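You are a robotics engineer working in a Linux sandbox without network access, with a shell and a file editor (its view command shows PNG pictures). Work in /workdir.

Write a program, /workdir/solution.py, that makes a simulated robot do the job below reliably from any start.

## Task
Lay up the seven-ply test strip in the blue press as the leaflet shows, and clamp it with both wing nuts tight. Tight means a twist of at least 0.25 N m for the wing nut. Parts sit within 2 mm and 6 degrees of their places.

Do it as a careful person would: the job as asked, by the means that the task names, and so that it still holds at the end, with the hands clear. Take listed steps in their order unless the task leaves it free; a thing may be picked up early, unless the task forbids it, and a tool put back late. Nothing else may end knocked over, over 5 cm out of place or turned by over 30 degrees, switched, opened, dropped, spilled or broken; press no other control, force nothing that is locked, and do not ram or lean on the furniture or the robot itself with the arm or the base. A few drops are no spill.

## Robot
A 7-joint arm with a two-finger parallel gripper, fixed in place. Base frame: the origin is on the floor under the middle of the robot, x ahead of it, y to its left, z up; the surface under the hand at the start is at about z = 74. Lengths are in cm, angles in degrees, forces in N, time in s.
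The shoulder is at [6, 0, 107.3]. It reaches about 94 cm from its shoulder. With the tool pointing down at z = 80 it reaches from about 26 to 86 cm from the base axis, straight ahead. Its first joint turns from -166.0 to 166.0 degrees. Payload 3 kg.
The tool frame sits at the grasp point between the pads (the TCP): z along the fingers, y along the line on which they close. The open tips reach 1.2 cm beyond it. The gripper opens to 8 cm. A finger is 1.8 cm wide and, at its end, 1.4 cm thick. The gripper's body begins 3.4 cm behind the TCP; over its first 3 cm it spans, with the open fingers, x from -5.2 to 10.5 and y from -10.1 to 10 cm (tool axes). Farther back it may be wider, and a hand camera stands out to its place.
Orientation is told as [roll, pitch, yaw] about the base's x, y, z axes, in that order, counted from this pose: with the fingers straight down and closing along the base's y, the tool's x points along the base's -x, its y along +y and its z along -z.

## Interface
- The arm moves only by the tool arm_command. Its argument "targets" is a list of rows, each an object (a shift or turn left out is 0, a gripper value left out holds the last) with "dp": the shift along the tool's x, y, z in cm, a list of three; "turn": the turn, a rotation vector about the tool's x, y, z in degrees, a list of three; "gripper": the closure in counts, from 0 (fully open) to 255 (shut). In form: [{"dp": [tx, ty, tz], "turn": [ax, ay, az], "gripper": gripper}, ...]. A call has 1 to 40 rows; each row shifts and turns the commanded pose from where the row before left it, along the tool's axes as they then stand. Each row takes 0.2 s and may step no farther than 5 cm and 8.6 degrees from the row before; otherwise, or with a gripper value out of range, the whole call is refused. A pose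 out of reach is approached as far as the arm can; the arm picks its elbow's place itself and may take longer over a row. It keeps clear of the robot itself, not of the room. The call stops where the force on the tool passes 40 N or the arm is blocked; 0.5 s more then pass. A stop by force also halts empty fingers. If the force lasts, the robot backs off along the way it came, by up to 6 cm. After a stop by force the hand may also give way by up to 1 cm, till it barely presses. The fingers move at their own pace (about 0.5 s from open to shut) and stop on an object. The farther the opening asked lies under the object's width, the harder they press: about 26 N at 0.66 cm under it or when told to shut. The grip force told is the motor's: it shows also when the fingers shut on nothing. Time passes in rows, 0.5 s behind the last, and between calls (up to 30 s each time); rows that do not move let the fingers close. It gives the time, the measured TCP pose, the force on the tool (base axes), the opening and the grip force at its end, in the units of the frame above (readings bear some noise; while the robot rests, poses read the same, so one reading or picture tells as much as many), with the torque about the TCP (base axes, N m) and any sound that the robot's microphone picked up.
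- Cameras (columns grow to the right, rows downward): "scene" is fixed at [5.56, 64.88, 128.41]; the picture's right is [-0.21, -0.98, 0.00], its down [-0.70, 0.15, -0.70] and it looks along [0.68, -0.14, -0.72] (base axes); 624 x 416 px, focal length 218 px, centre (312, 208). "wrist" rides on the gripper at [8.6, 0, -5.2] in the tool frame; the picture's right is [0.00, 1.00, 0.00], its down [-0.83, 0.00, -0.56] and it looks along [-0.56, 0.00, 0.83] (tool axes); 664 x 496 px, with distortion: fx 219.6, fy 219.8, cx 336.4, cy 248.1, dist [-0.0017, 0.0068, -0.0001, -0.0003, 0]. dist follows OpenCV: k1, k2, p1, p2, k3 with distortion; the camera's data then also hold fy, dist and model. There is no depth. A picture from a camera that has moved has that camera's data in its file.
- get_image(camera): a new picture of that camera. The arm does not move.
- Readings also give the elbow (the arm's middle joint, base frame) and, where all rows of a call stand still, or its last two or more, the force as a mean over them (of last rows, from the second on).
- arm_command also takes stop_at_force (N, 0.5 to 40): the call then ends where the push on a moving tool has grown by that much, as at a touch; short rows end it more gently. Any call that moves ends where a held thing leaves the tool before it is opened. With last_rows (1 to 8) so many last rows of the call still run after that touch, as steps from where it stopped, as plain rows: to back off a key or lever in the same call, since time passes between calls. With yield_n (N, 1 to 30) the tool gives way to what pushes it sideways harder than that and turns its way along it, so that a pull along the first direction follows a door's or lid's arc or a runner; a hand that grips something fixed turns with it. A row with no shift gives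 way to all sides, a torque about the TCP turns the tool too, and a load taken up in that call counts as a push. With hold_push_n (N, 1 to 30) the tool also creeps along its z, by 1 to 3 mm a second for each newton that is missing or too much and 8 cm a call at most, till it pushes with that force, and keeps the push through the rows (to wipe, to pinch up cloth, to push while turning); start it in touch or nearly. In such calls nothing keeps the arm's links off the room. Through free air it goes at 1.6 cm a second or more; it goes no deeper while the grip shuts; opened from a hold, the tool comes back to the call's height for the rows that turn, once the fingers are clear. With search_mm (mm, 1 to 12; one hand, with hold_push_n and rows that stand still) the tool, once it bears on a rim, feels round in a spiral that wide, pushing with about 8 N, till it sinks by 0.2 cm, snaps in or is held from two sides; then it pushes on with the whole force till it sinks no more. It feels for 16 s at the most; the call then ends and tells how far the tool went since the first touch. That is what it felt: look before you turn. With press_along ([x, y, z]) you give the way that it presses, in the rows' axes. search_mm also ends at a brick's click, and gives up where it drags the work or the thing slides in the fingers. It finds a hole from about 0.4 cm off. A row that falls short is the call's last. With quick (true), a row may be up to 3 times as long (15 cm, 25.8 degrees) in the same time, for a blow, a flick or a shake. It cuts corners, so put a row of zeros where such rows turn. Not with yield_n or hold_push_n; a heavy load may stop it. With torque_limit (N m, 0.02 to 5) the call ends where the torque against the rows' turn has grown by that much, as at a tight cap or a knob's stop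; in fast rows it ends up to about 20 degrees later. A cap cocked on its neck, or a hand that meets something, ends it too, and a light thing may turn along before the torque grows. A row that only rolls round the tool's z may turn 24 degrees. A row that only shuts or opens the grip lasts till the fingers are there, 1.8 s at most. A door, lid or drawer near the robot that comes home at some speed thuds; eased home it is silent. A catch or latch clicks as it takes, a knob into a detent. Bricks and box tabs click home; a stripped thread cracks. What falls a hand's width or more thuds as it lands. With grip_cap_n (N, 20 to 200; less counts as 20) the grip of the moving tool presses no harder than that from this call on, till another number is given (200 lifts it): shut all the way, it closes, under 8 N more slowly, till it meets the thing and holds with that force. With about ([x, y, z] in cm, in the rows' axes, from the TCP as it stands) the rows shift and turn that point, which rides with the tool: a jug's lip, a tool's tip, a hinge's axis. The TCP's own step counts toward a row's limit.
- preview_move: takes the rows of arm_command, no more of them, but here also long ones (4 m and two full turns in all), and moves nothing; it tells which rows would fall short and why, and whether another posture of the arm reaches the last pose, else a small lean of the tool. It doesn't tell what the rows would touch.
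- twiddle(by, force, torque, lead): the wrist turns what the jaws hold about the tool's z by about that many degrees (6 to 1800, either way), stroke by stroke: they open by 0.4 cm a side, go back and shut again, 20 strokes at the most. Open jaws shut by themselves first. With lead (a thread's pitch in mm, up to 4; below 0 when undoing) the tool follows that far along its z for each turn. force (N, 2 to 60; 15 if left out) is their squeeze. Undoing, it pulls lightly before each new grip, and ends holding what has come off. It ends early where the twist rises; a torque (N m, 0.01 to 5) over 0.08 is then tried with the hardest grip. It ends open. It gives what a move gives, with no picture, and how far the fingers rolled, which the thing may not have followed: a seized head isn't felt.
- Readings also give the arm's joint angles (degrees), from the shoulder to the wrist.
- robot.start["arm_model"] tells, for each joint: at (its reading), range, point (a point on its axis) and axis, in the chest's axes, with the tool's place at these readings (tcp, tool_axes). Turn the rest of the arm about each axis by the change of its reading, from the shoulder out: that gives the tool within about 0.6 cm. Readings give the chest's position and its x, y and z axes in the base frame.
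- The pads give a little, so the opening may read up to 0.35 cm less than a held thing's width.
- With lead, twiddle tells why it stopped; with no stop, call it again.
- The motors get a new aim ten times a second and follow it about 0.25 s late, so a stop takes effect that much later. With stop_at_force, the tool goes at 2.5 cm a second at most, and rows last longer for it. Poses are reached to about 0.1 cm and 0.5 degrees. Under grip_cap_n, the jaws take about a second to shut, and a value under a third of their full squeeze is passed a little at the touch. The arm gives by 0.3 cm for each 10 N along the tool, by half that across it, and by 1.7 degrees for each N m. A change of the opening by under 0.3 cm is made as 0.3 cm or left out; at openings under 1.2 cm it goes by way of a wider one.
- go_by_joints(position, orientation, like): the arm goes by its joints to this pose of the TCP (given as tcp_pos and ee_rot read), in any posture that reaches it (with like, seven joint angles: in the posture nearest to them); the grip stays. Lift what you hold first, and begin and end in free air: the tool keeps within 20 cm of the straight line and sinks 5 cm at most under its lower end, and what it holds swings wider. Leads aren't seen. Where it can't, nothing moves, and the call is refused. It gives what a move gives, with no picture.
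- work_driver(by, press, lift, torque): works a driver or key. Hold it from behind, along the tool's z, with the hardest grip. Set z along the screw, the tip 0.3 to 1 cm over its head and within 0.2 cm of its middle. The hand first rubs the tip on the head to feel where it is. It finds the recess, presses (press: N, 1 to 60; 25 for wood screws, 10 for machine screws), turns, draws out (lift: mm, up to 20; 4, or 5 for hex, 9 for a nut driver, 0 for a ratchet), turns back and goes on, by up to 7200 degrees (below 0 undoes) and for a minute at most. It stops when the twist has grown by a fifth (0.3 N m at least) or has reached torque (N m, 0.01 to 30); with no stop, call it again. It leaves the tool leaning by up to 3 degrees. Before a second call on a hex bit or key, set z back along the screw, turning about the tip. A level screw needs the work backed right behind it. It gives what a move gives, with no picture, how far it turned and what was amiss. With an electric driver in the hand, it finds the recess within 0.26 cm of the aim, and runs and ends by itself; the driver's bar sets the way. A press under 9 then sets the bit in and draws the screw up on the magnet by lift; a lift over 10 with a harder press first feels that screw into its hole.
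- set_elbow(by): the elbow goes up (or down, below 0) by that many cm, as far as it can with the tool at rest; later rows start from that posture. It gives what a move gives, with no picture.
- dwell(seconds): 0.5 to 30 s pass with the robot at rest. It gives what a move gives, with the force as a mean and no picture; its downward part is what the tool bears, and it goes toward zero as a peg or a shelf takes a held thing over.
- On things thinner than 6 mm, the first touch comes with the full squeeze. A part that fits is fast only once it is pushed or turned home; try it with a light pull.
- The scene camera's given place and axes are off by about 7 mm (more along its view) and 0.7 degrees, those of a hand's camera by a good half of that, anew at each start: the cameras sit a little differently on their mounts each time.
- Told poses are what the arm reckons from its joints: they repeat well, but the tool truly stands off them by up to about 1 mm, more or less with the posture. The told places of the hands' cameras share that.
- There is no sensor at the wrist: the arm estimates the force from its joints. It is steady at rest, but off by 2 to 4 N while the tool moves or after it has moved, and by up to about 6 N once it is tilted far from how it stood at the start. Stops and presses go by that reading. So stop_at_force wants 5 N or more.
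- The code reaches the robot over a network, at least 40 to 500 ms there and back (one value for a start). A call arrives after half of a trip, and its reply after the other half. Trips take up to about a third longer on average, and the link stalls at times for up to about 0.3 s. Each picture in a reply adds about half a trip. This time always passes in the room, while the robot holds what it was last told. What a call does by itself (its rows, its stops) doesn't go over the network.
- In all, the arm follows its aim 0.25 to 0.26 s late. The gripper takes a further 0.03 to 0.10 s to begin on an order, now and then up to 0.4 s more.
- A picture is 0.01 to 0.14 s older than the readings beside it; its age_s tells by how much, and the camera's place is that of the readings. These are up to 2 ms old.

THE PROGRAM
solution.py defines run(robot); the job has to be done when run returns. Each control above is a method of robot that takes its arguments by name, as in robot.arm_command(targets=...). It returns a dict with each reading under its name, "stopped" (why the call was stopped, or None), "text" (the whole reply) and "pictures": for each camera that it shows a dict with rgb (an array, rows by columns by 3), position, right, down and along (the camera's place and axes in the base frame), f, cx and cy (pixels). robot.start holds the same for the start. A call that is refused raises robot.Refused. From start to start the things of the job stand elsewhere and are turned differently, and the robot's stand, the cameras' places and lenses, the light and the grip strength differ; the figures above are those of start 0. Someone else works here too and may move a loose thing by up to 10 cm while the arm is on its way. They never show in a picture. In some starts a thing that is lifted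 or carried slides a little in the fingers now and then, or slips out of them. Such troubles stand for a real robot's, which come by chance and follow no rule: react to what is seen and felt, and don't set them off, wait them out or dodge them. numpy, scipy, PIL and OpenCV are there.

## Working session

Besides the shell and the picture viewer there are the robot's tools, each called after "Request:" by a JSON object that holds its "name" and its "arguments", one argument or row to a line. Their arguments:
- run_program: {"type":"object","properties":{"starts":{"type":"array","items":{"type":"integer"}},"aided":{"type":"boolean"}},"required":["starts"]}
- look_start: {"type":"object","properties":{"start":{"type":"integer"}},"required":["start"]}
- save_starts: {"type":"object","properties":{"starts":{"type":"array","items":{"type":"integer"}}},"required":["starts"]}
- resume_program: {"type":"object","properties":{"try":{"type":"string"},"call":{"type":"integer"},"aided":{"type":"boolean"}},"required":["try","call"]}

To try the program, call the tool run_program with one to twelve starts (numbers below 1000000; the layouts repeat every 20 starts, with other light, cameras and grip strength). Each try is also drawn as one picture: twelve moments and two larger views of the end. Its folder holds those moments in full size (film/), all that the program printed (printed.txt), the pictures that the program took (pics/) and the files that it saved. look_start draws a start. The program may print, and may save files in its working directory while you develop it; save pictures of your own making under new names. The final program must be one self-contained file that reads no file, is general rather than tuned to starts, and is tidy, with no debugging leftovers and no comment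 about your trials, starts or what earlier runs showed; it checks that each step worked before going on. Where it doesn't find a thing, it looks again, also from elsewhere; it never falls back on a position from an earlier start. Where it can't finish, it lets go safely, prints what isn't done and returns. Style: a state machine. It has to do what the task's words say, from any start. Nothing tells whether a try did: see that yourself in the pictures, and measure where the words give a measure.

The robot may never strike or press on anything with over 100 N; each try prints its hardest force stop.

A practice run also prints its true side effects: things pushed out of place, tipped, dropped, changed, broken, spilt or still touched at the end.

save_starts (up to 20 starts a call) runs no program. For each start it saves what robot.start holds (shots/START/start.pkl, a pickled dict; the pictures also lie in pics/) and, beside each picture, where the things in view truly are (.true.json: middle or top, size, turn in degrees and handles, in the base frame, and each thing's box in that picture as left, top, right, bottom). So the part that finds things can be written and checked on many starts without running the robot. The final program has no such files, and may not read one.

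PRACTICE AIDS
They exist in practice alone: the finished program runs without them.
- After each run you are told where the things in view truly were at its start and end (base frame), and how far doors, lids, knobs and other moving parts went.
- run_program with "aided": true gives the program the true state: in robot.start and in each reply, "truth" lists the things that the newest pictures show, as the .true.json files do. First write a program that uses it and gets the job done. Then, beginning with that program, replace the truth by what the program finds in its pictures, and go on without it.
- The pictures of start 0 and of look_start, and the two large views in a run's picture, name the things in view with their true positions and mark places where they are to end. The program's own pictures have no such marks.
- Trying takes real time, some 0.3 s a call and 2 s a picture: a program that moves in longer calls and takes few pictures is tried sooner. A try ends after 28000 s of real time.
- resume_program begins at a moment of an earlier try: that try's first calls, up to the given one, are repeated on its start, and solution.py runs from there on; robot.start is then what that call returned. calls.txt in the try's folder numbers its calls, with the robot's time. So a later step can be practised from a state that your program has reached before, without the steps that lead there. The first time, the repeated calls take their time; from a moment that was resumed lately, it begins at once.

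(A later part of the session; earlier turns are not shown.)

View /workdir/start0/pics/000_scene.png

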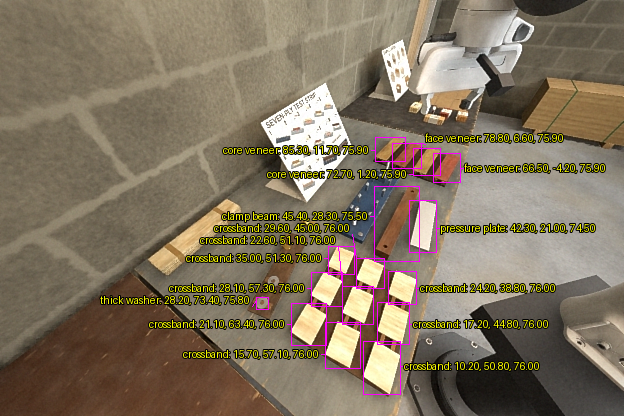

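```bash
cd /workdir && grep -vE "view|spot" runs/011_start5/log.txt | cut -c1-220 | sed -n 1,140p
```

```text
== survey [0 laid] after call 0 t=0 cpu=2
   #1 arm t=1 p=[44.76, -0.22, 107.56] r=[-0.1, 0.1, 0.2] F=[-0.2, 0.1, 0.1] T=[-0.01, 0.0, 0.0] w=8.00 g=0  mean force: [-0.12, 0.03, 0.08] | joints allow a turn about the tool's z of: [170.0, -260.0]
   #2 go_ t=3 p=[51.01, -31.6, 103.02] r=[0.0, 17.9, -35.0] F=[-1.6, 0.3, 0.4] T=[0.03, -0.35, -0.01] w=8.00 g=0  
   #3 pic
   #4 go_ t=6 p=[60.71, -5.86, 103.03] r=[-0.1, 18.0, -5.8] F=[-1.0, 1.1, -0.1] T=[-0.07, -0.31, -0.03] w=8.00 g=0  
   #5 pic
   #6 go_ t=9 p=[56.61, 21.47, 103.02] r=[0.0, 18.0, 23.2] F=[-1.8, 2.1, 1.2] T=[-0.12, -0.55, 0.16] w=8.00 g=0  
   #7 pic
   #8 go_ t=11 p=[39.76, 43.26, 102.99] r=[-0.2, 17.9, 52.2] F=[-0.6, 0.1, 0.6] T=[0.12, -0.39, 0.07] w=8.00 g=0  
   #9 pic
   #10 go_ t=14 p=[15.67, 54.1, 103.0] r=[0.0, 18.0, 79.7] F=[-2.5, 0.0, -0.4] T=[-0.02, -0.58, 0.0] w=8.00 g=0  
   #11 pic
== calibrate [0 laid] after call 11 t=14 cpu=18
   #12 go_ t=33 p=[53.04, 0.14, 87.86] r=[-0.3, 0.0, -89.7] F=[-2.4, 0.7, -1.4] T=[0.01, -0.33, -0.04] w=8.00 g=0  
   #13 pic
   #14 go_ t=35 p=[53.12, 15.98, 92.88] r=[-0.3, -0.1, -89.8] F=[-1.0, 0.4, 0.9] T=[-0.1, -0.19, 0.02] w=8.00 g=0  
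   #15 pic
   #16 go_ t=40 p=[55.04, 0.06, 94.91] r=[0.0, 11.8, 0.1] F=[-0.6, 1.8, -0.3] T=[-0.07, -0.3, 0.06] w=8.00 g=0  
   #17 pic
   #18 go_ t=42 p=[55.05, 18.02, 94.91] r=[0.0, 11.8, 0.1] F=[-0.5, 0.3, -0.6] T=[0.07, -0.23, 0.06] w=8.00 g=0  
   #19 pic
   #20 go_ t=46 p=[49.13, 9.08, 88.99] r=[-0.1, -25.0, 0.3] F=[-1.8, 0.3, -0.5] T=[0.14, -0.34, -0.06] w=8.00 g=0  
   #21 pic
   #22 go_ t=51 p=[53.08, 18.11, 87.92] r=[0.0, 0.1, 90.0] F=[-1.1, 0.5, 1.2] T=[0.06, -0.33, -0.11] w=8.00 g=0  
   #23 pic
   #24 go_ t=54 p=[53.14, 2.22, 92.9] r=[0.0, 0.1, 89.9] F=[0.1, 0.9, -0.8] T=[-0.06, -0.16, 0.07] w=8.00 g=0  
   #25 pic
  seat [ 0.14  0.16  0.19 -0.36 -0.06 -0.23] press [53.44  9.09 75.61  0.03  0.03 90.14] [(240, 0.9), (310, 0.95), (240, 0.9), (383, 0.9), (0, 0)]
  press [53.43  9.09 75.61  0.05  0.06 90.13] [(180, 0.88), (208, 0.94), (180, 0.89), (248, 0.87), (0, 0)]
== take_stock [0 laid] after call 25 t=54 cpu=22
  stock [('cross', [42.3, 48.6, 76.2]), ('cross', [50.9, 39.7, 76.2]), ('cross', [34.3, 39.2, 76.2]), ('cross', [33.8, 57.5, 76.2]), ('cross', [34.1, 48.4, 76.2]), ('cross', [50.6, 48.8, 76.2]), ('cross', [42.6, 39.4, 76
== choose [0 laid] after call 25 t=54 cpu=39
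  grip face veneer 0.13 (array([ 41.34, -31.47,  76.76,   0.  ,   0.04, -73.76]), 6.6)
== approach [0 laid] after call 25 t=54 cpu=39
   #26 go_ t=79 p=[41.35, -31.44, 87.57] r=[-0.3, -0.1, -73.9] F=[-0.4, -0.2, -0.3] T=[0.1, -0.09, -0.04] w=8.00 g=0  
   #27 arm t=80 p=[41.35, -31.44, 87.57] r=[-0.3, -0.1, -73.9] F=[-0.3, -0.2, -0.3] T=[0.1, -0.08, -0.03] w=6.60 g=0  mean force: [-0.4, -0.18, -0.26] | joints allow a turn about the tool's z of: [90.0, -250.0]
   #28 pic
  locate [ 41.63 -32.7   76.09   0.26  -0.14 106.19] 1.0 [(15, 1.0), (40, 1.0), (15, 1.0), (40, 1.0), (0, 0)]
   #29 arm t=82 p=[41.29, -31.46, 80.31] r=[0.2, 0.0, -73.9] F=[-1.2, 1.5, 0.9] T=[-0.1, -0.28, 0.04] w=6.60 g=0  joints allow a turn about the tool's z of: [130.0, -280.0]
   #30 pic
  locate [ 41.65 -32.72  76.06   0.1   -0.47 106.19] 1.0 [(30, 1.0), (80, 1.0), (30, 1.0), (80, 1.0), (0, 0)]
== grasp [0 laid] after call 30 t=82 cpu=39
   #31 arm t=84 p=[41.33, -31.48, 76.69] r=[0.2, 0.0, -73.9] F=[-0.7, -0.8, 1.0] T=[0.15, -0.21, 0.07] w=6.60 g=0  joints allow a turn about the tool's z of: [130.0, -290.0]
   #32 arm t=86 p=[41.33, -31.48, 76.7] r=[0.2, 0.0, -73.9] F=[-0.7, -0.6, 1.0] T=[0.15, -0.21, 0.08] w=5.09 g=37  mean force: [-0.81, -0.69, 0.88] | joints allow a turn about the tool's z of: [130.0, -290.0]
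   #33 arm t=88 p=[41.25, -31.4, 87.63] r=[0.1, 0.0, -73.8] F=[-0.8, -1.5, 2.2] T=[0.15, -0.27, -0.14] w=5.09 g=38  joints allow a turn about the tool's z of: [90.0, -250.0]
== carry [0 laid] after call 33 t=88 cpu=39
   #34 go_ t=90 p=[53.45, 10.46, 87.59] r=[0.1, 0.0, -89.7] F=[0.2, -0.5, -0.4] T=[0.2, -0.19, -0.07] w=5.09 g=38  
   #35 pic
  in hand [-0.02  0.07 -0.01 -0.15  0.16  0.15] 0.99 [(15, 1.0), (27, 1.0), (0, 0), (23, 0.96), (0, 0)]
== lay [0 laid] after call 35 t=90 cpu=40
   #36 arm t=92 p=[53.46, 10.43, 80.65] r=[0.2, 0.0, -89.7] F=[-0.5, -0.5, 0.7] T=[0.11, -0.19, 0.09] w=5.09 g=37  joints allow a turn about the tool's z of: [60.0, -360.0]
   #37 arm t=93 p=[53.45, 10.43, 80.68] r=[0.2, 0.0, -90.0] F=[-0.7, 0.3, 1.2] T=[-0.06, -0.27, -0.01] w=5.09 g=37  joints allow a turn about the tool's z of: [60.0, -360.0]
   #38 arm t=95 p=[53.43, 10.38, 77.02] r=[0.0, 0.0, -90.0] F=[-1.3, 0.2, 3.4] T=[0.05, -0.13, 0.13] w=5.09 g=36  joints allow a turn about the tool's z of: [60.0, -360.0]
  let go [-0.01  0.    0.78  0.2  -0.16 -0.04]
== release [0 laid] after call 38 t=95 cpu=40
   #39 arm t=96 p=[53.46, 10.38, 77.01] r=[-0.1, 0.0, -90.0] F=[-0.6, 0.3, 2.7] T=[-0.01, -0.19, 0.06] w=6.18 g=0  mean force: [-0.82, 0.16, 2.93] | joints allow a turn about the tool's z of: [60.0, -360.0]
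   #40 arm t=98 p=[53.44, 10.4, 87.59] r=[0.0, 0.0, -90.0] F=[-1.3, -0.3, -0.3] T=[0.16, -0.25, -0.16] w=6.19 g=0  joints allow a turn about the tool's z of: [20.0, -320.0]
== inspect [0 laid] after call 40 t=98 cpu=40
   #41 pic
  placed face veneer of ply 1 [-0.02 -0.04  0.15 -0.09 -0.43  0.01] [(15, 0.93), (40, 0.9), (15, 1.0), (40, 0.95), (0, 0)]
== tick_off [0 laid] after call 41 t=98 cpu=40
== choose [1 laid] after call 41 t=98 cpu=40
  grip crossband 0.01 (array([34.32, 39.21, 76.81,  0.01,  0.02, 90.34]), 6.6)
== approach [1 laid] after call 41 t=98 cpu=40
   #42 go_ t=103 p=[34.37, 39.23, 87.63] r=[0.1, 0.1, 90.5] F=[-1.3, 0.7, -0.3] T=[-0.07, -0.32, -0.1] w=6.19 g=0  
   #43 arm t=104 p=[34.37, 39.23, 87.63] r=[0.1, 0.1, 90.4] F=[-1.4, 0.6, -0.2] T=[-0.07, -0.34, -0.09] w=6.59 g=0  mean force: [-1.32, 0.78, -0.26] | joints allow a turn about the tool's z of: [160.0, -180.0]
   #44 pic
  locate [34.3  39.03 76.27 -0.    0.01 90.56] 1.0 [(15, 1.0), (21, 1.0), (0, 0), (21, 1.0), (0, 0)]
   #45 arm t=106 p=[34.35, 38.98, 80.39] r=[0.1, 0.2, 90.4] F=[-2.3, 0.0, 1.6] T=[-0.02, -0.44, -0.04] w=6.59 g=0  joints allow a turn about the tool's z of: [200.0, -220.0]
   #46 pic
  locate [34.28 39.1  76.17  0.03  0.04 90.55] 1.0 [(30, 1.0), (42, 1.0), (0, 0), (42, 1.0), (0, 0)]
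== grasp [1 laid] after call 46 t=106 cpu=40
   #47 arm t=108 p=[34.3, 39.12, 76.8] r=[0.1, 0.1, 90.4] F=[-2.4, 1.2, 0.7] T=[-0.17, -0.31, 0.1] w=6.59 g=0  joints allow a turn about the tool's z of: [200.0, -220.0]
   #48 arm t=110 p=[34.31, 39.12, 76.81] r=[0.1, 0.1, 90.4] F=[-2.2, 1.4, 0.7] T=[-0.18, -0.29, 0.11] w=5.09 g=37  mean force: [-2.31, 1.36, 0.62] | joints allow a turn about the tool's z of: [200.0, -220.0]
   #49 arm t=112 p=[34.27, 39.05, 87.62] r=[0.1, 0.1, 90.4] F=[-1.2, 0.8, 0.6] T=[-0.07, -0.33, -0.16] w=5.09 g=37  joints allow a turn about the tool's z of: [160.0, -180.0]
== carry [1 laid] after call 49 t=112 cpu=40
   #50 go_ t=114 p=[53.43, 16.02, 87.57] r=[0.2, 0.0, 89.8] F=[-1.0, 1.1, 0.2] T=[-0.16, -0.17, 0.01] w=5.09 g=37  
   #51 pic
  in hand [-0.07 -0.11 -0.08  0.27 -0.56 -0.71] 0.96 [(15, 0.87), (4, 1.0), (15, 1.0), (3, 1.0), (0, 0)]
== lay [1 laid] after call 51 t=114 cpu=40
   #52 arm t=115 p=[53.44, 15.73, 80.62] r=[0.1, 0.4, 89.8] F=[-1.9, -0.6, 1.2] T=[0.2, -0.36, 0.12] w=5.09 g=37  joints allow a turn about the tool's z of: [230.0, -180.0]
   #53 arm t=117 p=[53.43, 15.82, 77.28] r=[0.1, 0.4, 89.9] F=[-3.2, -0.3, 2.6] T=[0.04, -0.3, 0.21] w=5.09 g=37  joints allow a turn about the tool's z of: [230.0, -180.0]
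  let go [ 6.78 -0.01  1.12 -0.   -0.26 -0.08]
== butt [1 laid] after call 53 t=117 cpu=40
   #54 arm t=118 p=[53.47, 15.84, 77.19] r=[0.0, 0.9, 89.9] F=[-1.4, -0.3, -1.6] T=[0.12, -0.27, 0.14] w=5.59 g=0  mean force: [-1.72, -0.34, -0.56] | joints allow a turn about the tool's z of: [230.0, -180.0]
   #55 arm t=120 p=[53.46, 15.83, 77.19] r=[0.0, 0.9, 89.9] F=[-1.5, -0.7, -1.3] T=[0.18, -0.28, 0.13] w=5.12 g=37  mean force: [-1.5, -0.51, -1.35] | joints allow a turn about the tool's z of: [230.0, -180.0]
   #56 arm t=122 p=[53.42, 15.92, 77.17] r=[0.0, 1.0, 89.9] F=[-1.4, -1.6, -0.9] T=[0.1, -0.28, 0.07] w=5.12 g=37 STOP stopped in row 7: the force on the tool changed by as much as was asked; the commanded pose now lies 
  butted [ 6.87 -0.    1.01 -0.1   0.34 -0.08]
== release [1 laid] after call 56 t=122 cpu=40
   #57 arm t=123 p=[53.43, 15.93, 77.18] r=[0.1, 0.5, 89.9] F=[-0.9, -0.3, -1.1] T=[0.11, -0.3, 0.03] w=6.21 g=0  mean force: [-1.07, -0.6, -1.14] | joints allow a turn about the tool's z of: [230.0, -180.0]
   #58 arm t=125 p=[53.43, 15.94, 87.62] r=[0.0, 0.5, 89.9] F=[-2.0, -0.2, -0.4] T=[0.11, -0.25, -0.05] w=6.21 g=0  joints allow a turn about the tool's z of: [230.0, -140.0]
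== inspect [1 laid] after call 58 t=125 cpu=40
   #59 pic
  placed crossband 1 of ply 2 [-0.17 -0.1   0.1  -0.08  0.73 -0.28] [(15, 0.87), (21, 0.81), (0, 0), (21, 0.95), (0, 0)]
== tick_off [1 laid] after call 59 t=125 cpu=41
== choose [2 laid] after call 59 t=125 cpu=41
  grip crossband 0.0 (array([42.59, 39.45, 76.79, -0.01,  0.03, 91.83]), 6.6)
== approach [2 laid] after call 59 t=125 cpu=41
   #60 go_ t=128 p=[42.5, 39.53, 87.56] r=[0.1, 0.1, 91.8] F=[-0.4, 1.0, -0.2] T=[-0.05, -0.39, 0.06] w=6.21 g=0  
   #61 arm t=129 p=[42.58, 39.46, 87.67] r=[0.2, 0.0, 91.8] F=[-0.1, 1.3, -0.4] T=[-0.14, -0.27, -0.03] w=6.61 g=0  mean force: [-0.39, 1.23, -0.52] | joints allow a turn about the tool's z of: [200.0, -200.0]
   #62 pic
  locate [42.56 39.29 76.3  -0.01  0.02 91.8 ] 1.0 [(15, 1.0), (21, 1.0), (0, 0), (21, 1.0), (0, 0)]
   #63 arm t=130 p=[42.56, 39.31, 80.38] r=[0.2, 0.0, 91.8] F=[-1.1, -1.2, 0.2] T=[0.14, -0.24, -0.13] w=6.61 g=0  joints allow a turn about the tool's z of: [200.0, -200.0]
   #64 pic
  locate [42.58 39.38 76.17 -0.65 -0.05 91.72] 1.0 [(30, 1.0), (42, 1.0), (0, 0), (42, 1.0), (0, 0)]
== grasp [2 laid] after call 64 t=130 cpu=41
   #65 arm t=133 p=[42.62, 39.38, 76.81] r=[0.2, 0.0, 91.8] F=[-1.0, 0.7, 0.1] T=[-0.03, -0.22, 0.03] w=6.61 g=0  joints allow a turn about the tool's z of: [200.0, -200.0]
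   #66 arm t=134 p=[42.61, 39.38, 76.8] r=[0.2, 0.0, 91.8] F=[-1.1, 0.8, 0.3] T=[-0.04, -0.24, 0.03] w=5.09 g=37  mean force: [-1.13, 0.79, 0.19] | joints allow a turn about the tool's z of: [200.0, -200.0]
   #67 arm t=136 p=[42.57, 39.4, 87.64] r=[0.2, 0.0, 91.8] F=[-1.1, -0.4, -0.4] T=[-0.02, -0.31, -0.18] w=5.09 g=37  joints allow a turn about the tool's z of: [200.0, -200.0]
== carry [2 laid] after call 67 t=136 cpu=41
   #68 go_ t=138 p=[53.42, 9.06, 87.63] r=[0.2, 0.2, 89.9] F=[-0.9, 0.9, 0.3] T=[-0.1, -0.1, 0.03] w=5.09 g=37  
   #69 pic
  in hand [-0.08 -0.09 -0.04  0.44  0.12 -0.84] 0.84 [(15, 0.6), (4, 1.0), (15, 0.93), (3, 1.0), (0, 0)]
== lay [2 laid] after call 69 t=138 cpu=41
   #70 arm t=140 p=[53.45, 8.62, 80.6] r=[0.2, 0.2, 90.0] F=[-0.7, 0.4, 0.2] T=[-0.07, -0.19, 0.01] w=5.09 g=37  joints allow a turn about the tool's z of: [240.0, -170.0]
   #71 arm t=142 p=[53.46, 8.67, 77.28] r=[0.2, 0.1, 90.0] F=[-2.8, -0.5, 2.6] T=[0.17, -0.4, 0.14] w=5.09 g=37  joints allow a turn about the tool's z of: [240.0, -170.0]
  let go [-0.35 -0.02  1.09  0.    0.22 -0.22]
== butt [2 laid] after call 71 t=142 cpu=41
   #72 arm t=144 p=[53.46, 8.64, 77.19] r=[0.1, -0.2, 90.0] F=[-2.1, 0.7, 0.4] T=[0.0, -0.42, 0.1] w=5.59 g=0  mean force: [-2.15, 0.6, 0.86] | joints allow a turn about the tool's z of: [240.0, -170.0]
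   #73 arm t=145 p=[53.44, 8.64, 77.19] r=[0.2, -0.2, 90.1] F=[-1.8, 0.5, 0.7] T=[0.07, -0.39, 0.02] w=5.12 g=37  mean force: [-1.94, 0.55, 0.85] | joints allow a turn about the tool's z of: [240.0, -170.0]
   #74 arm t=147 p=[53.44, 8.65, 77.19] r=[0.2, -0.2, 90.1] F=[-1.3, -0.7, 0.5] T=[0.11, -0.35, 0.03] w=5.12 g=37 STOP stopped in row 5: the force on the tool changed by as much as was asked; the commanded pose now lies 
  butted [-0.37 -0.    1.    0.   -0.08 -0.12]
== release [2 laid] after call 74 t=147 cpu=41
   #75 arm t=148 p=[53.45, 8.65, 77.19] r=[0.2, -0.2, 90.1] F=[-1.2, 0.5, 0.4] T=[0.1, -0.35, 0.02] w=6.21 g=0  mean force: [-1.16, 0.25, 0.44] | joints allow a turn about the tool's z of: [240.0, -170.0]
   #76 arm t=150 p=[53.39, 8.67, 87.54] r=[0.2, -0.2, 90.1] F=[-0.5, 1.0, 0.8] T=[-0.06, -0.14, -0.07] w=6.21 g=0  joints allow a turn about the tool's z of: [200.0, -130.0]
== inspect [2 laid] after call 76 t=150 cpu=41
   #77 pic
  placed crossband 2 of ply 2 [-0.37 -0.08  0.11 -0.03  0.97 -0.07] [(15, 1.0), (21, 0.86), (0, 0), (21, 1.0), (0, 0)]
  TROUBLE the crossband 2 of ply 2 does not lie right
== recover [2 laid] after call 77 t=150 cpu=41
   #78 dwe t=151 p=[53.42, 8.68, 87.57] r=[0.2, -0.1, 90.1] F=[-0.5, 1.2, 0.9] T=[-0.06, -0.13, -0.07] w=6.21 g=0  mean force: [-0.56, 1.26, 0.76]
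== search [2 laid] after call 78 t=151 cpu=41
   #79 arm t=152 p=[53.42, 8.68, 87.57] r=[0.2, -0.1, 90.1] F=[-0.6, 1.2, 0.8] T=[-0.06, -0.13, -0.06] w=8.00 g=0  mean force: [-0.55, 1.25, 0.75] | joints allow a turn about the tool's z of: [200.0, -130.0]
   #80 go_ t=154 p=[53.5, 8.73, 92.02] r=[0.0, -0.1, 100.6] F=[-1.4, 0.4, -0.4] T=[0.0, -0.3, -0.14] w=8.00 g=0  
   #81 pic
   #82 go_ t=157 p=[53.5, 8.69, 92.03] r=[-0.2, -0.2, 10.3] F=[-1.7, -0.7, 0.3] T=[0.08, -0.33, -0.07] w=8.00 g=0  
   #83 pic
   #84 go_ t=160 p=[53.5, 8.74, 92.03] r=[0.2, 0.0, -79.7] F=[-0.6, -1.3, -0.2] T=[0.25, -0.27, 0.09] w=8.00 g=0  
   #85 pic
== choose [2 laid] after call 85 t=160 cpu=48
```

```bash
cd /workdir && ls runs/011_start5 runs/007_start5 && tail -60 runs/007_start5/log.txt | cut -c1-220; cat runs/007_start5/printed.txt | tail -30 | cut -c1-3000
```

```text
runs/007_start5:
calls.txt
film
film.png
log.txt
pics
printed.txt
solution.py
states.pkl

runs/011_start5:
calls.txt
film
film.png
log.txt
pics
printed.txt
solution.py
states.pkl
   #318 pic
   view 318 [-0.1719, -0.9851, -0.0003, 61.99, -0.9851, 0.1719, -0.0017, 53.02, 0.0017, 0.0, -1.0, 87.59] 4.98
  high [62.04 52.91 76.4   0.01 -0.    0.  ] [(10, 1.0), (10, 1.0), (3, 1.0), (4, 1.0)]
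   #319 arm t=431 p=[62.0, 53.01, 87.61] r=[0.0, 0.0, 80.1] F=[-1.9, 0.2, -0.9] T=[0.09, -0.47, -0.15] w=4.18 g=0  mean force: [-1.77, 0.2, -0.9] | joints allow a turn about the tool's z of: [170.0, -190.0]
   #320 arm t=432 p=[62.03, 52.93, 80.74] r=[0.0, 0.0, 80.1] F=[-0.6, 0.4, -0.7] T=[-0.08, -0.24, 0.08] w=4.18 g=0  joints allow a turn about the tool's z of: [170.0, -190.0]
   #321 pic
   view 321 [-0.1719, -0.9851, 0.0, 62.03, -0.9851, 0.1719, 0.0, 52.93, 0.0, 0.0, -1.0, 80.74] 4.18
  low [62.07 52.99 76.24 -0.82  0.36  0.  ] [(20, 1.0), (20, 1.0), (3, 1.0), (7, 1.0)]
== grasp [15 laid] after call 321 t=432 cpu=35
   #322 arm t=434 p=[62.04, 53.01, 77.03] r=[0.0, 0.0, 80.1] F=[-0.6, -0.2, -0.5] T=[0.02, -0.22, 0.18] w=4.18 g=0  joints allow a turn about the tool's z of: [170.0, -190.0]
   #323 arm t=435 p=[62.04, 53.01, 77.02] r=[0.0, 0.0, 80.1] F=[-0.6, 0.0, -0.4] T=[0.0, -0.22, 0.18] w=2.57 g=37  mean force: [-0.5, -0.14, -0.49] | joints allow a turn about the tool's z of: [170.0, -190.0]
  held [-0.01  0.   -0.78  0.    0.   -0.1 ]
   #324 pic
   view 324 [-0.1719, -0.9851, 0.0, 62.04, -0.9851, 0.1719, 0.0, 53.01, 0.0, 0.0, -1.0, 77.02] 2.57
   #325 arm t=438 p=[62.02, 53.03, 87.55] r=[0.0, 0.0, 80.1] F=[-0.6, -0.5, 1.1] T=[0.03, -0.25, 0.1] w=2.57 g=36  joints allow a turn about the tool's z of: [170.0, -190.0]
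== carry [15 laid] after call 325 t=438 cpu=35
   #326 go_ t=441 p=[53.32, 22.9, 87.59] r=[-0.1, 0.1, 60.3] F=[-2.6, 0.8, 0.8] T=[0.16, -0.27, 0.17] w=2.57 g=37  
   #327 pic
   view 327 [-0.4955, -0.8686, 0.0007, 53.32, -0.8686, 0.4955, -0.0024, 22.9, 0.0017, -0.0017, -1.0, 87.59] 2.57
  in hand [-0.12 -0.04 -0.79 -0.06 -0.38 -0.1 ] [(5, 1.0), (3, 1.0), (4, 0.75), (3, 1.0)]
== mount [15 laid] after call 327 t=441 cpu=35
   #328 arm t=442 p=[53.33, 22.87, 84.83] r=[-0.1, 0.0, 60.3] F=[-2.6, 1.2, 1.4] T=[-0.07, -0.4, 0.15] w=2.57 g=37  joints allow a turn about the tool's z of: [190.0, -210.0]
   #329 pic
   view 329 [-0.4955, -0.8686, 0.0015, 53.33, -0.8686, 0.4955, -0.0009, 22.87, 0.0, -0.0017, -1.0, 84.83] 2.57
  in hand [-0.03 -0.04 -0.8  -0.05 -0.16 -0.1 ] [(5, 1.0), (4, 1.0), (4, 0.25), (3, 0.67)]
   #330 arm t=444 p=[53.4, 22.91, 84.91] r=[-0.1, 0.0, 60.3] F=[-2.1, 0.2, 0.0] T=[-0.02, -0.4, 0.04] w=2.57 g=36  joints allow a turn about the tool's z of: [190.0, -210.0]
   #331 arm t=445 p=[53.39, 22.9, 84.72] r=[-0.1, 0.0, 60.3] F=[-2.5, 0.4, 0.1] T=[0.07, -0.43, -0.09] w=2.57 g=37 STOP stopped in row 1: the force on the tool changed by as much as was asked; the commanded pose now lies
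  let go [ 13.78  -0.03   8.12  -0.19  -0.12 -29.89]
== release [15 laid] after call 331 t=445 cpu=35
   #332 arm t=446 p=[53.27, 22.9, 84.72] r=[-0.1, 0.0, 60.3] F=[-2.5, 0.2, 0.9] T=[0.13, -0.36, -0.04] w=3.87 g=0  mean force: [-2.47, 0.2, 0.43] | joints allow a turn about the tool's z of: [190.0, -210.0]
   #333 arm t=447 p=[53.27, 22.89, 87.58] r=[-0.1, 0.0, 60.3] F=[-1.4, -0.7, 1.7] T=[0.1, -0.27, -0.29] w=3.87 g=0  joints allow a turn about the tool's z of: [160.0, -210.0]
== inspect [15 laid] after call 333 t=447 cpu=35
   #334 pic
   view 334 [-0.4955, -0.8686, 0.0015, 53.27, -0.8686, 0.4955, -0.0009, 22.89, 0.0, -0.0017, -1.0, 87.58] 3.87
  placed washer 1 [ 0.07 -0.12  0.07  0.   -0.19  0.  ] [(10, 1.0), (2, 1.0), (2, 1.0), (10, 1.0)]
== choose [16 laid] after call 334 t=447 cpu=35
  grip washer 0.8125132849999184 (array([ 0.  ,  0.  ,  0.95,  0.  , -8.  ,  0.  ]), 80, 4.199999999999999)
== approach [16 laid] after call 334 t=447 cpu=39
   #335 go_ t=454 p=[62.3, 58.82, 87.63] r=[0.2, -7.9, 80.1] F=[-2.5, -0.9, 0.4] T=[0.2, -0.49, -0.04] w=3.87 g=0  
   #336 pic
   view 336 [-0.1703, -0.9852, 0.0202, 62.3, -0.9758, 0.1715, 0.136, 58.82, -0.1374, 0.0035, -0.9905, 87.63] 3.87
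  high [62.33 58.63 76.34  0.   -0.    0.  ] [(10, 1.0), (10, 1.0), (2, 1.0), (4, 1.0)]
   #337 arm t=455 p=[62.31, 58.81, 87.64] r=[0.2, -7.9, 80.1] F=[-2.4, -0.8, 0.3] T=[0.2, -0.47, -0.06] w=4.17 g=0  mean force: [-2.44, -0.93, 0.26] | joints allow a turn about the tool's z of: [160.0, -180.0]
   #338 arm t=457 p=[62.3, 58.65, 80.8] r=[0.2, -7.9, 80.1] F=[-0.1, 0.2, -0.7] T=[0.04, -0.17, 0.0] w=4.17 g=0  joints allow a turn about the tool's z of: [160.0, -180.0]
   #339 pic
   view 339 [-0.1703, -0.9852, 0.0202, 62.3, -0.9758, 0.1715, 0.136, 58.65, -0.1374, 0.0035, -0.9905, 80.8] 4.17
  low [62.33 58.69 76.21  0.7   0.41  0.  ] [(20, 1.0), (20, 1.0), (6, 1.0), (9, 1.0)]
== grasp [16 laid] after call 339 t=457 cpu=39
   #340 arm t=459 p=[62.26, 58.67, 77.17] r=[0.2, -7.9, 80.1] F=[-1.6, 1.2, 1.0] T=[-0.08, -0.37, 0.0] w=4.17 g=0  joints allow a turn about the tool's z of: [160.0, -180.0]
   #341 arm t=460 p=[62.25, 58.65, 77.26] r=[0.2, -7.9, 80.1] F=[-1.7, 1.3, 2.3] T=[-0.09, -0.32, 0.1] w=0.00 g=29  mean force: [-1.71, 1.11, 2.1] | joints allow a turn about the tool's z of: [160.0, -180.0]
Traceback (most recent call last):
  File "solution.py", line 1063, in run
    else: job.run()
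          ~~~~~~~^^
  File "solution.py", line 645, in run
    state = state()
  File "solution.py", line 927, in grasp
    raise Trouble('the grip missed the %s' % part.kind.name)
<run_path>.Trouble: the grip missed the washer

EXC Trouble('the grip missed the washer') laid 16 t 460.2
```

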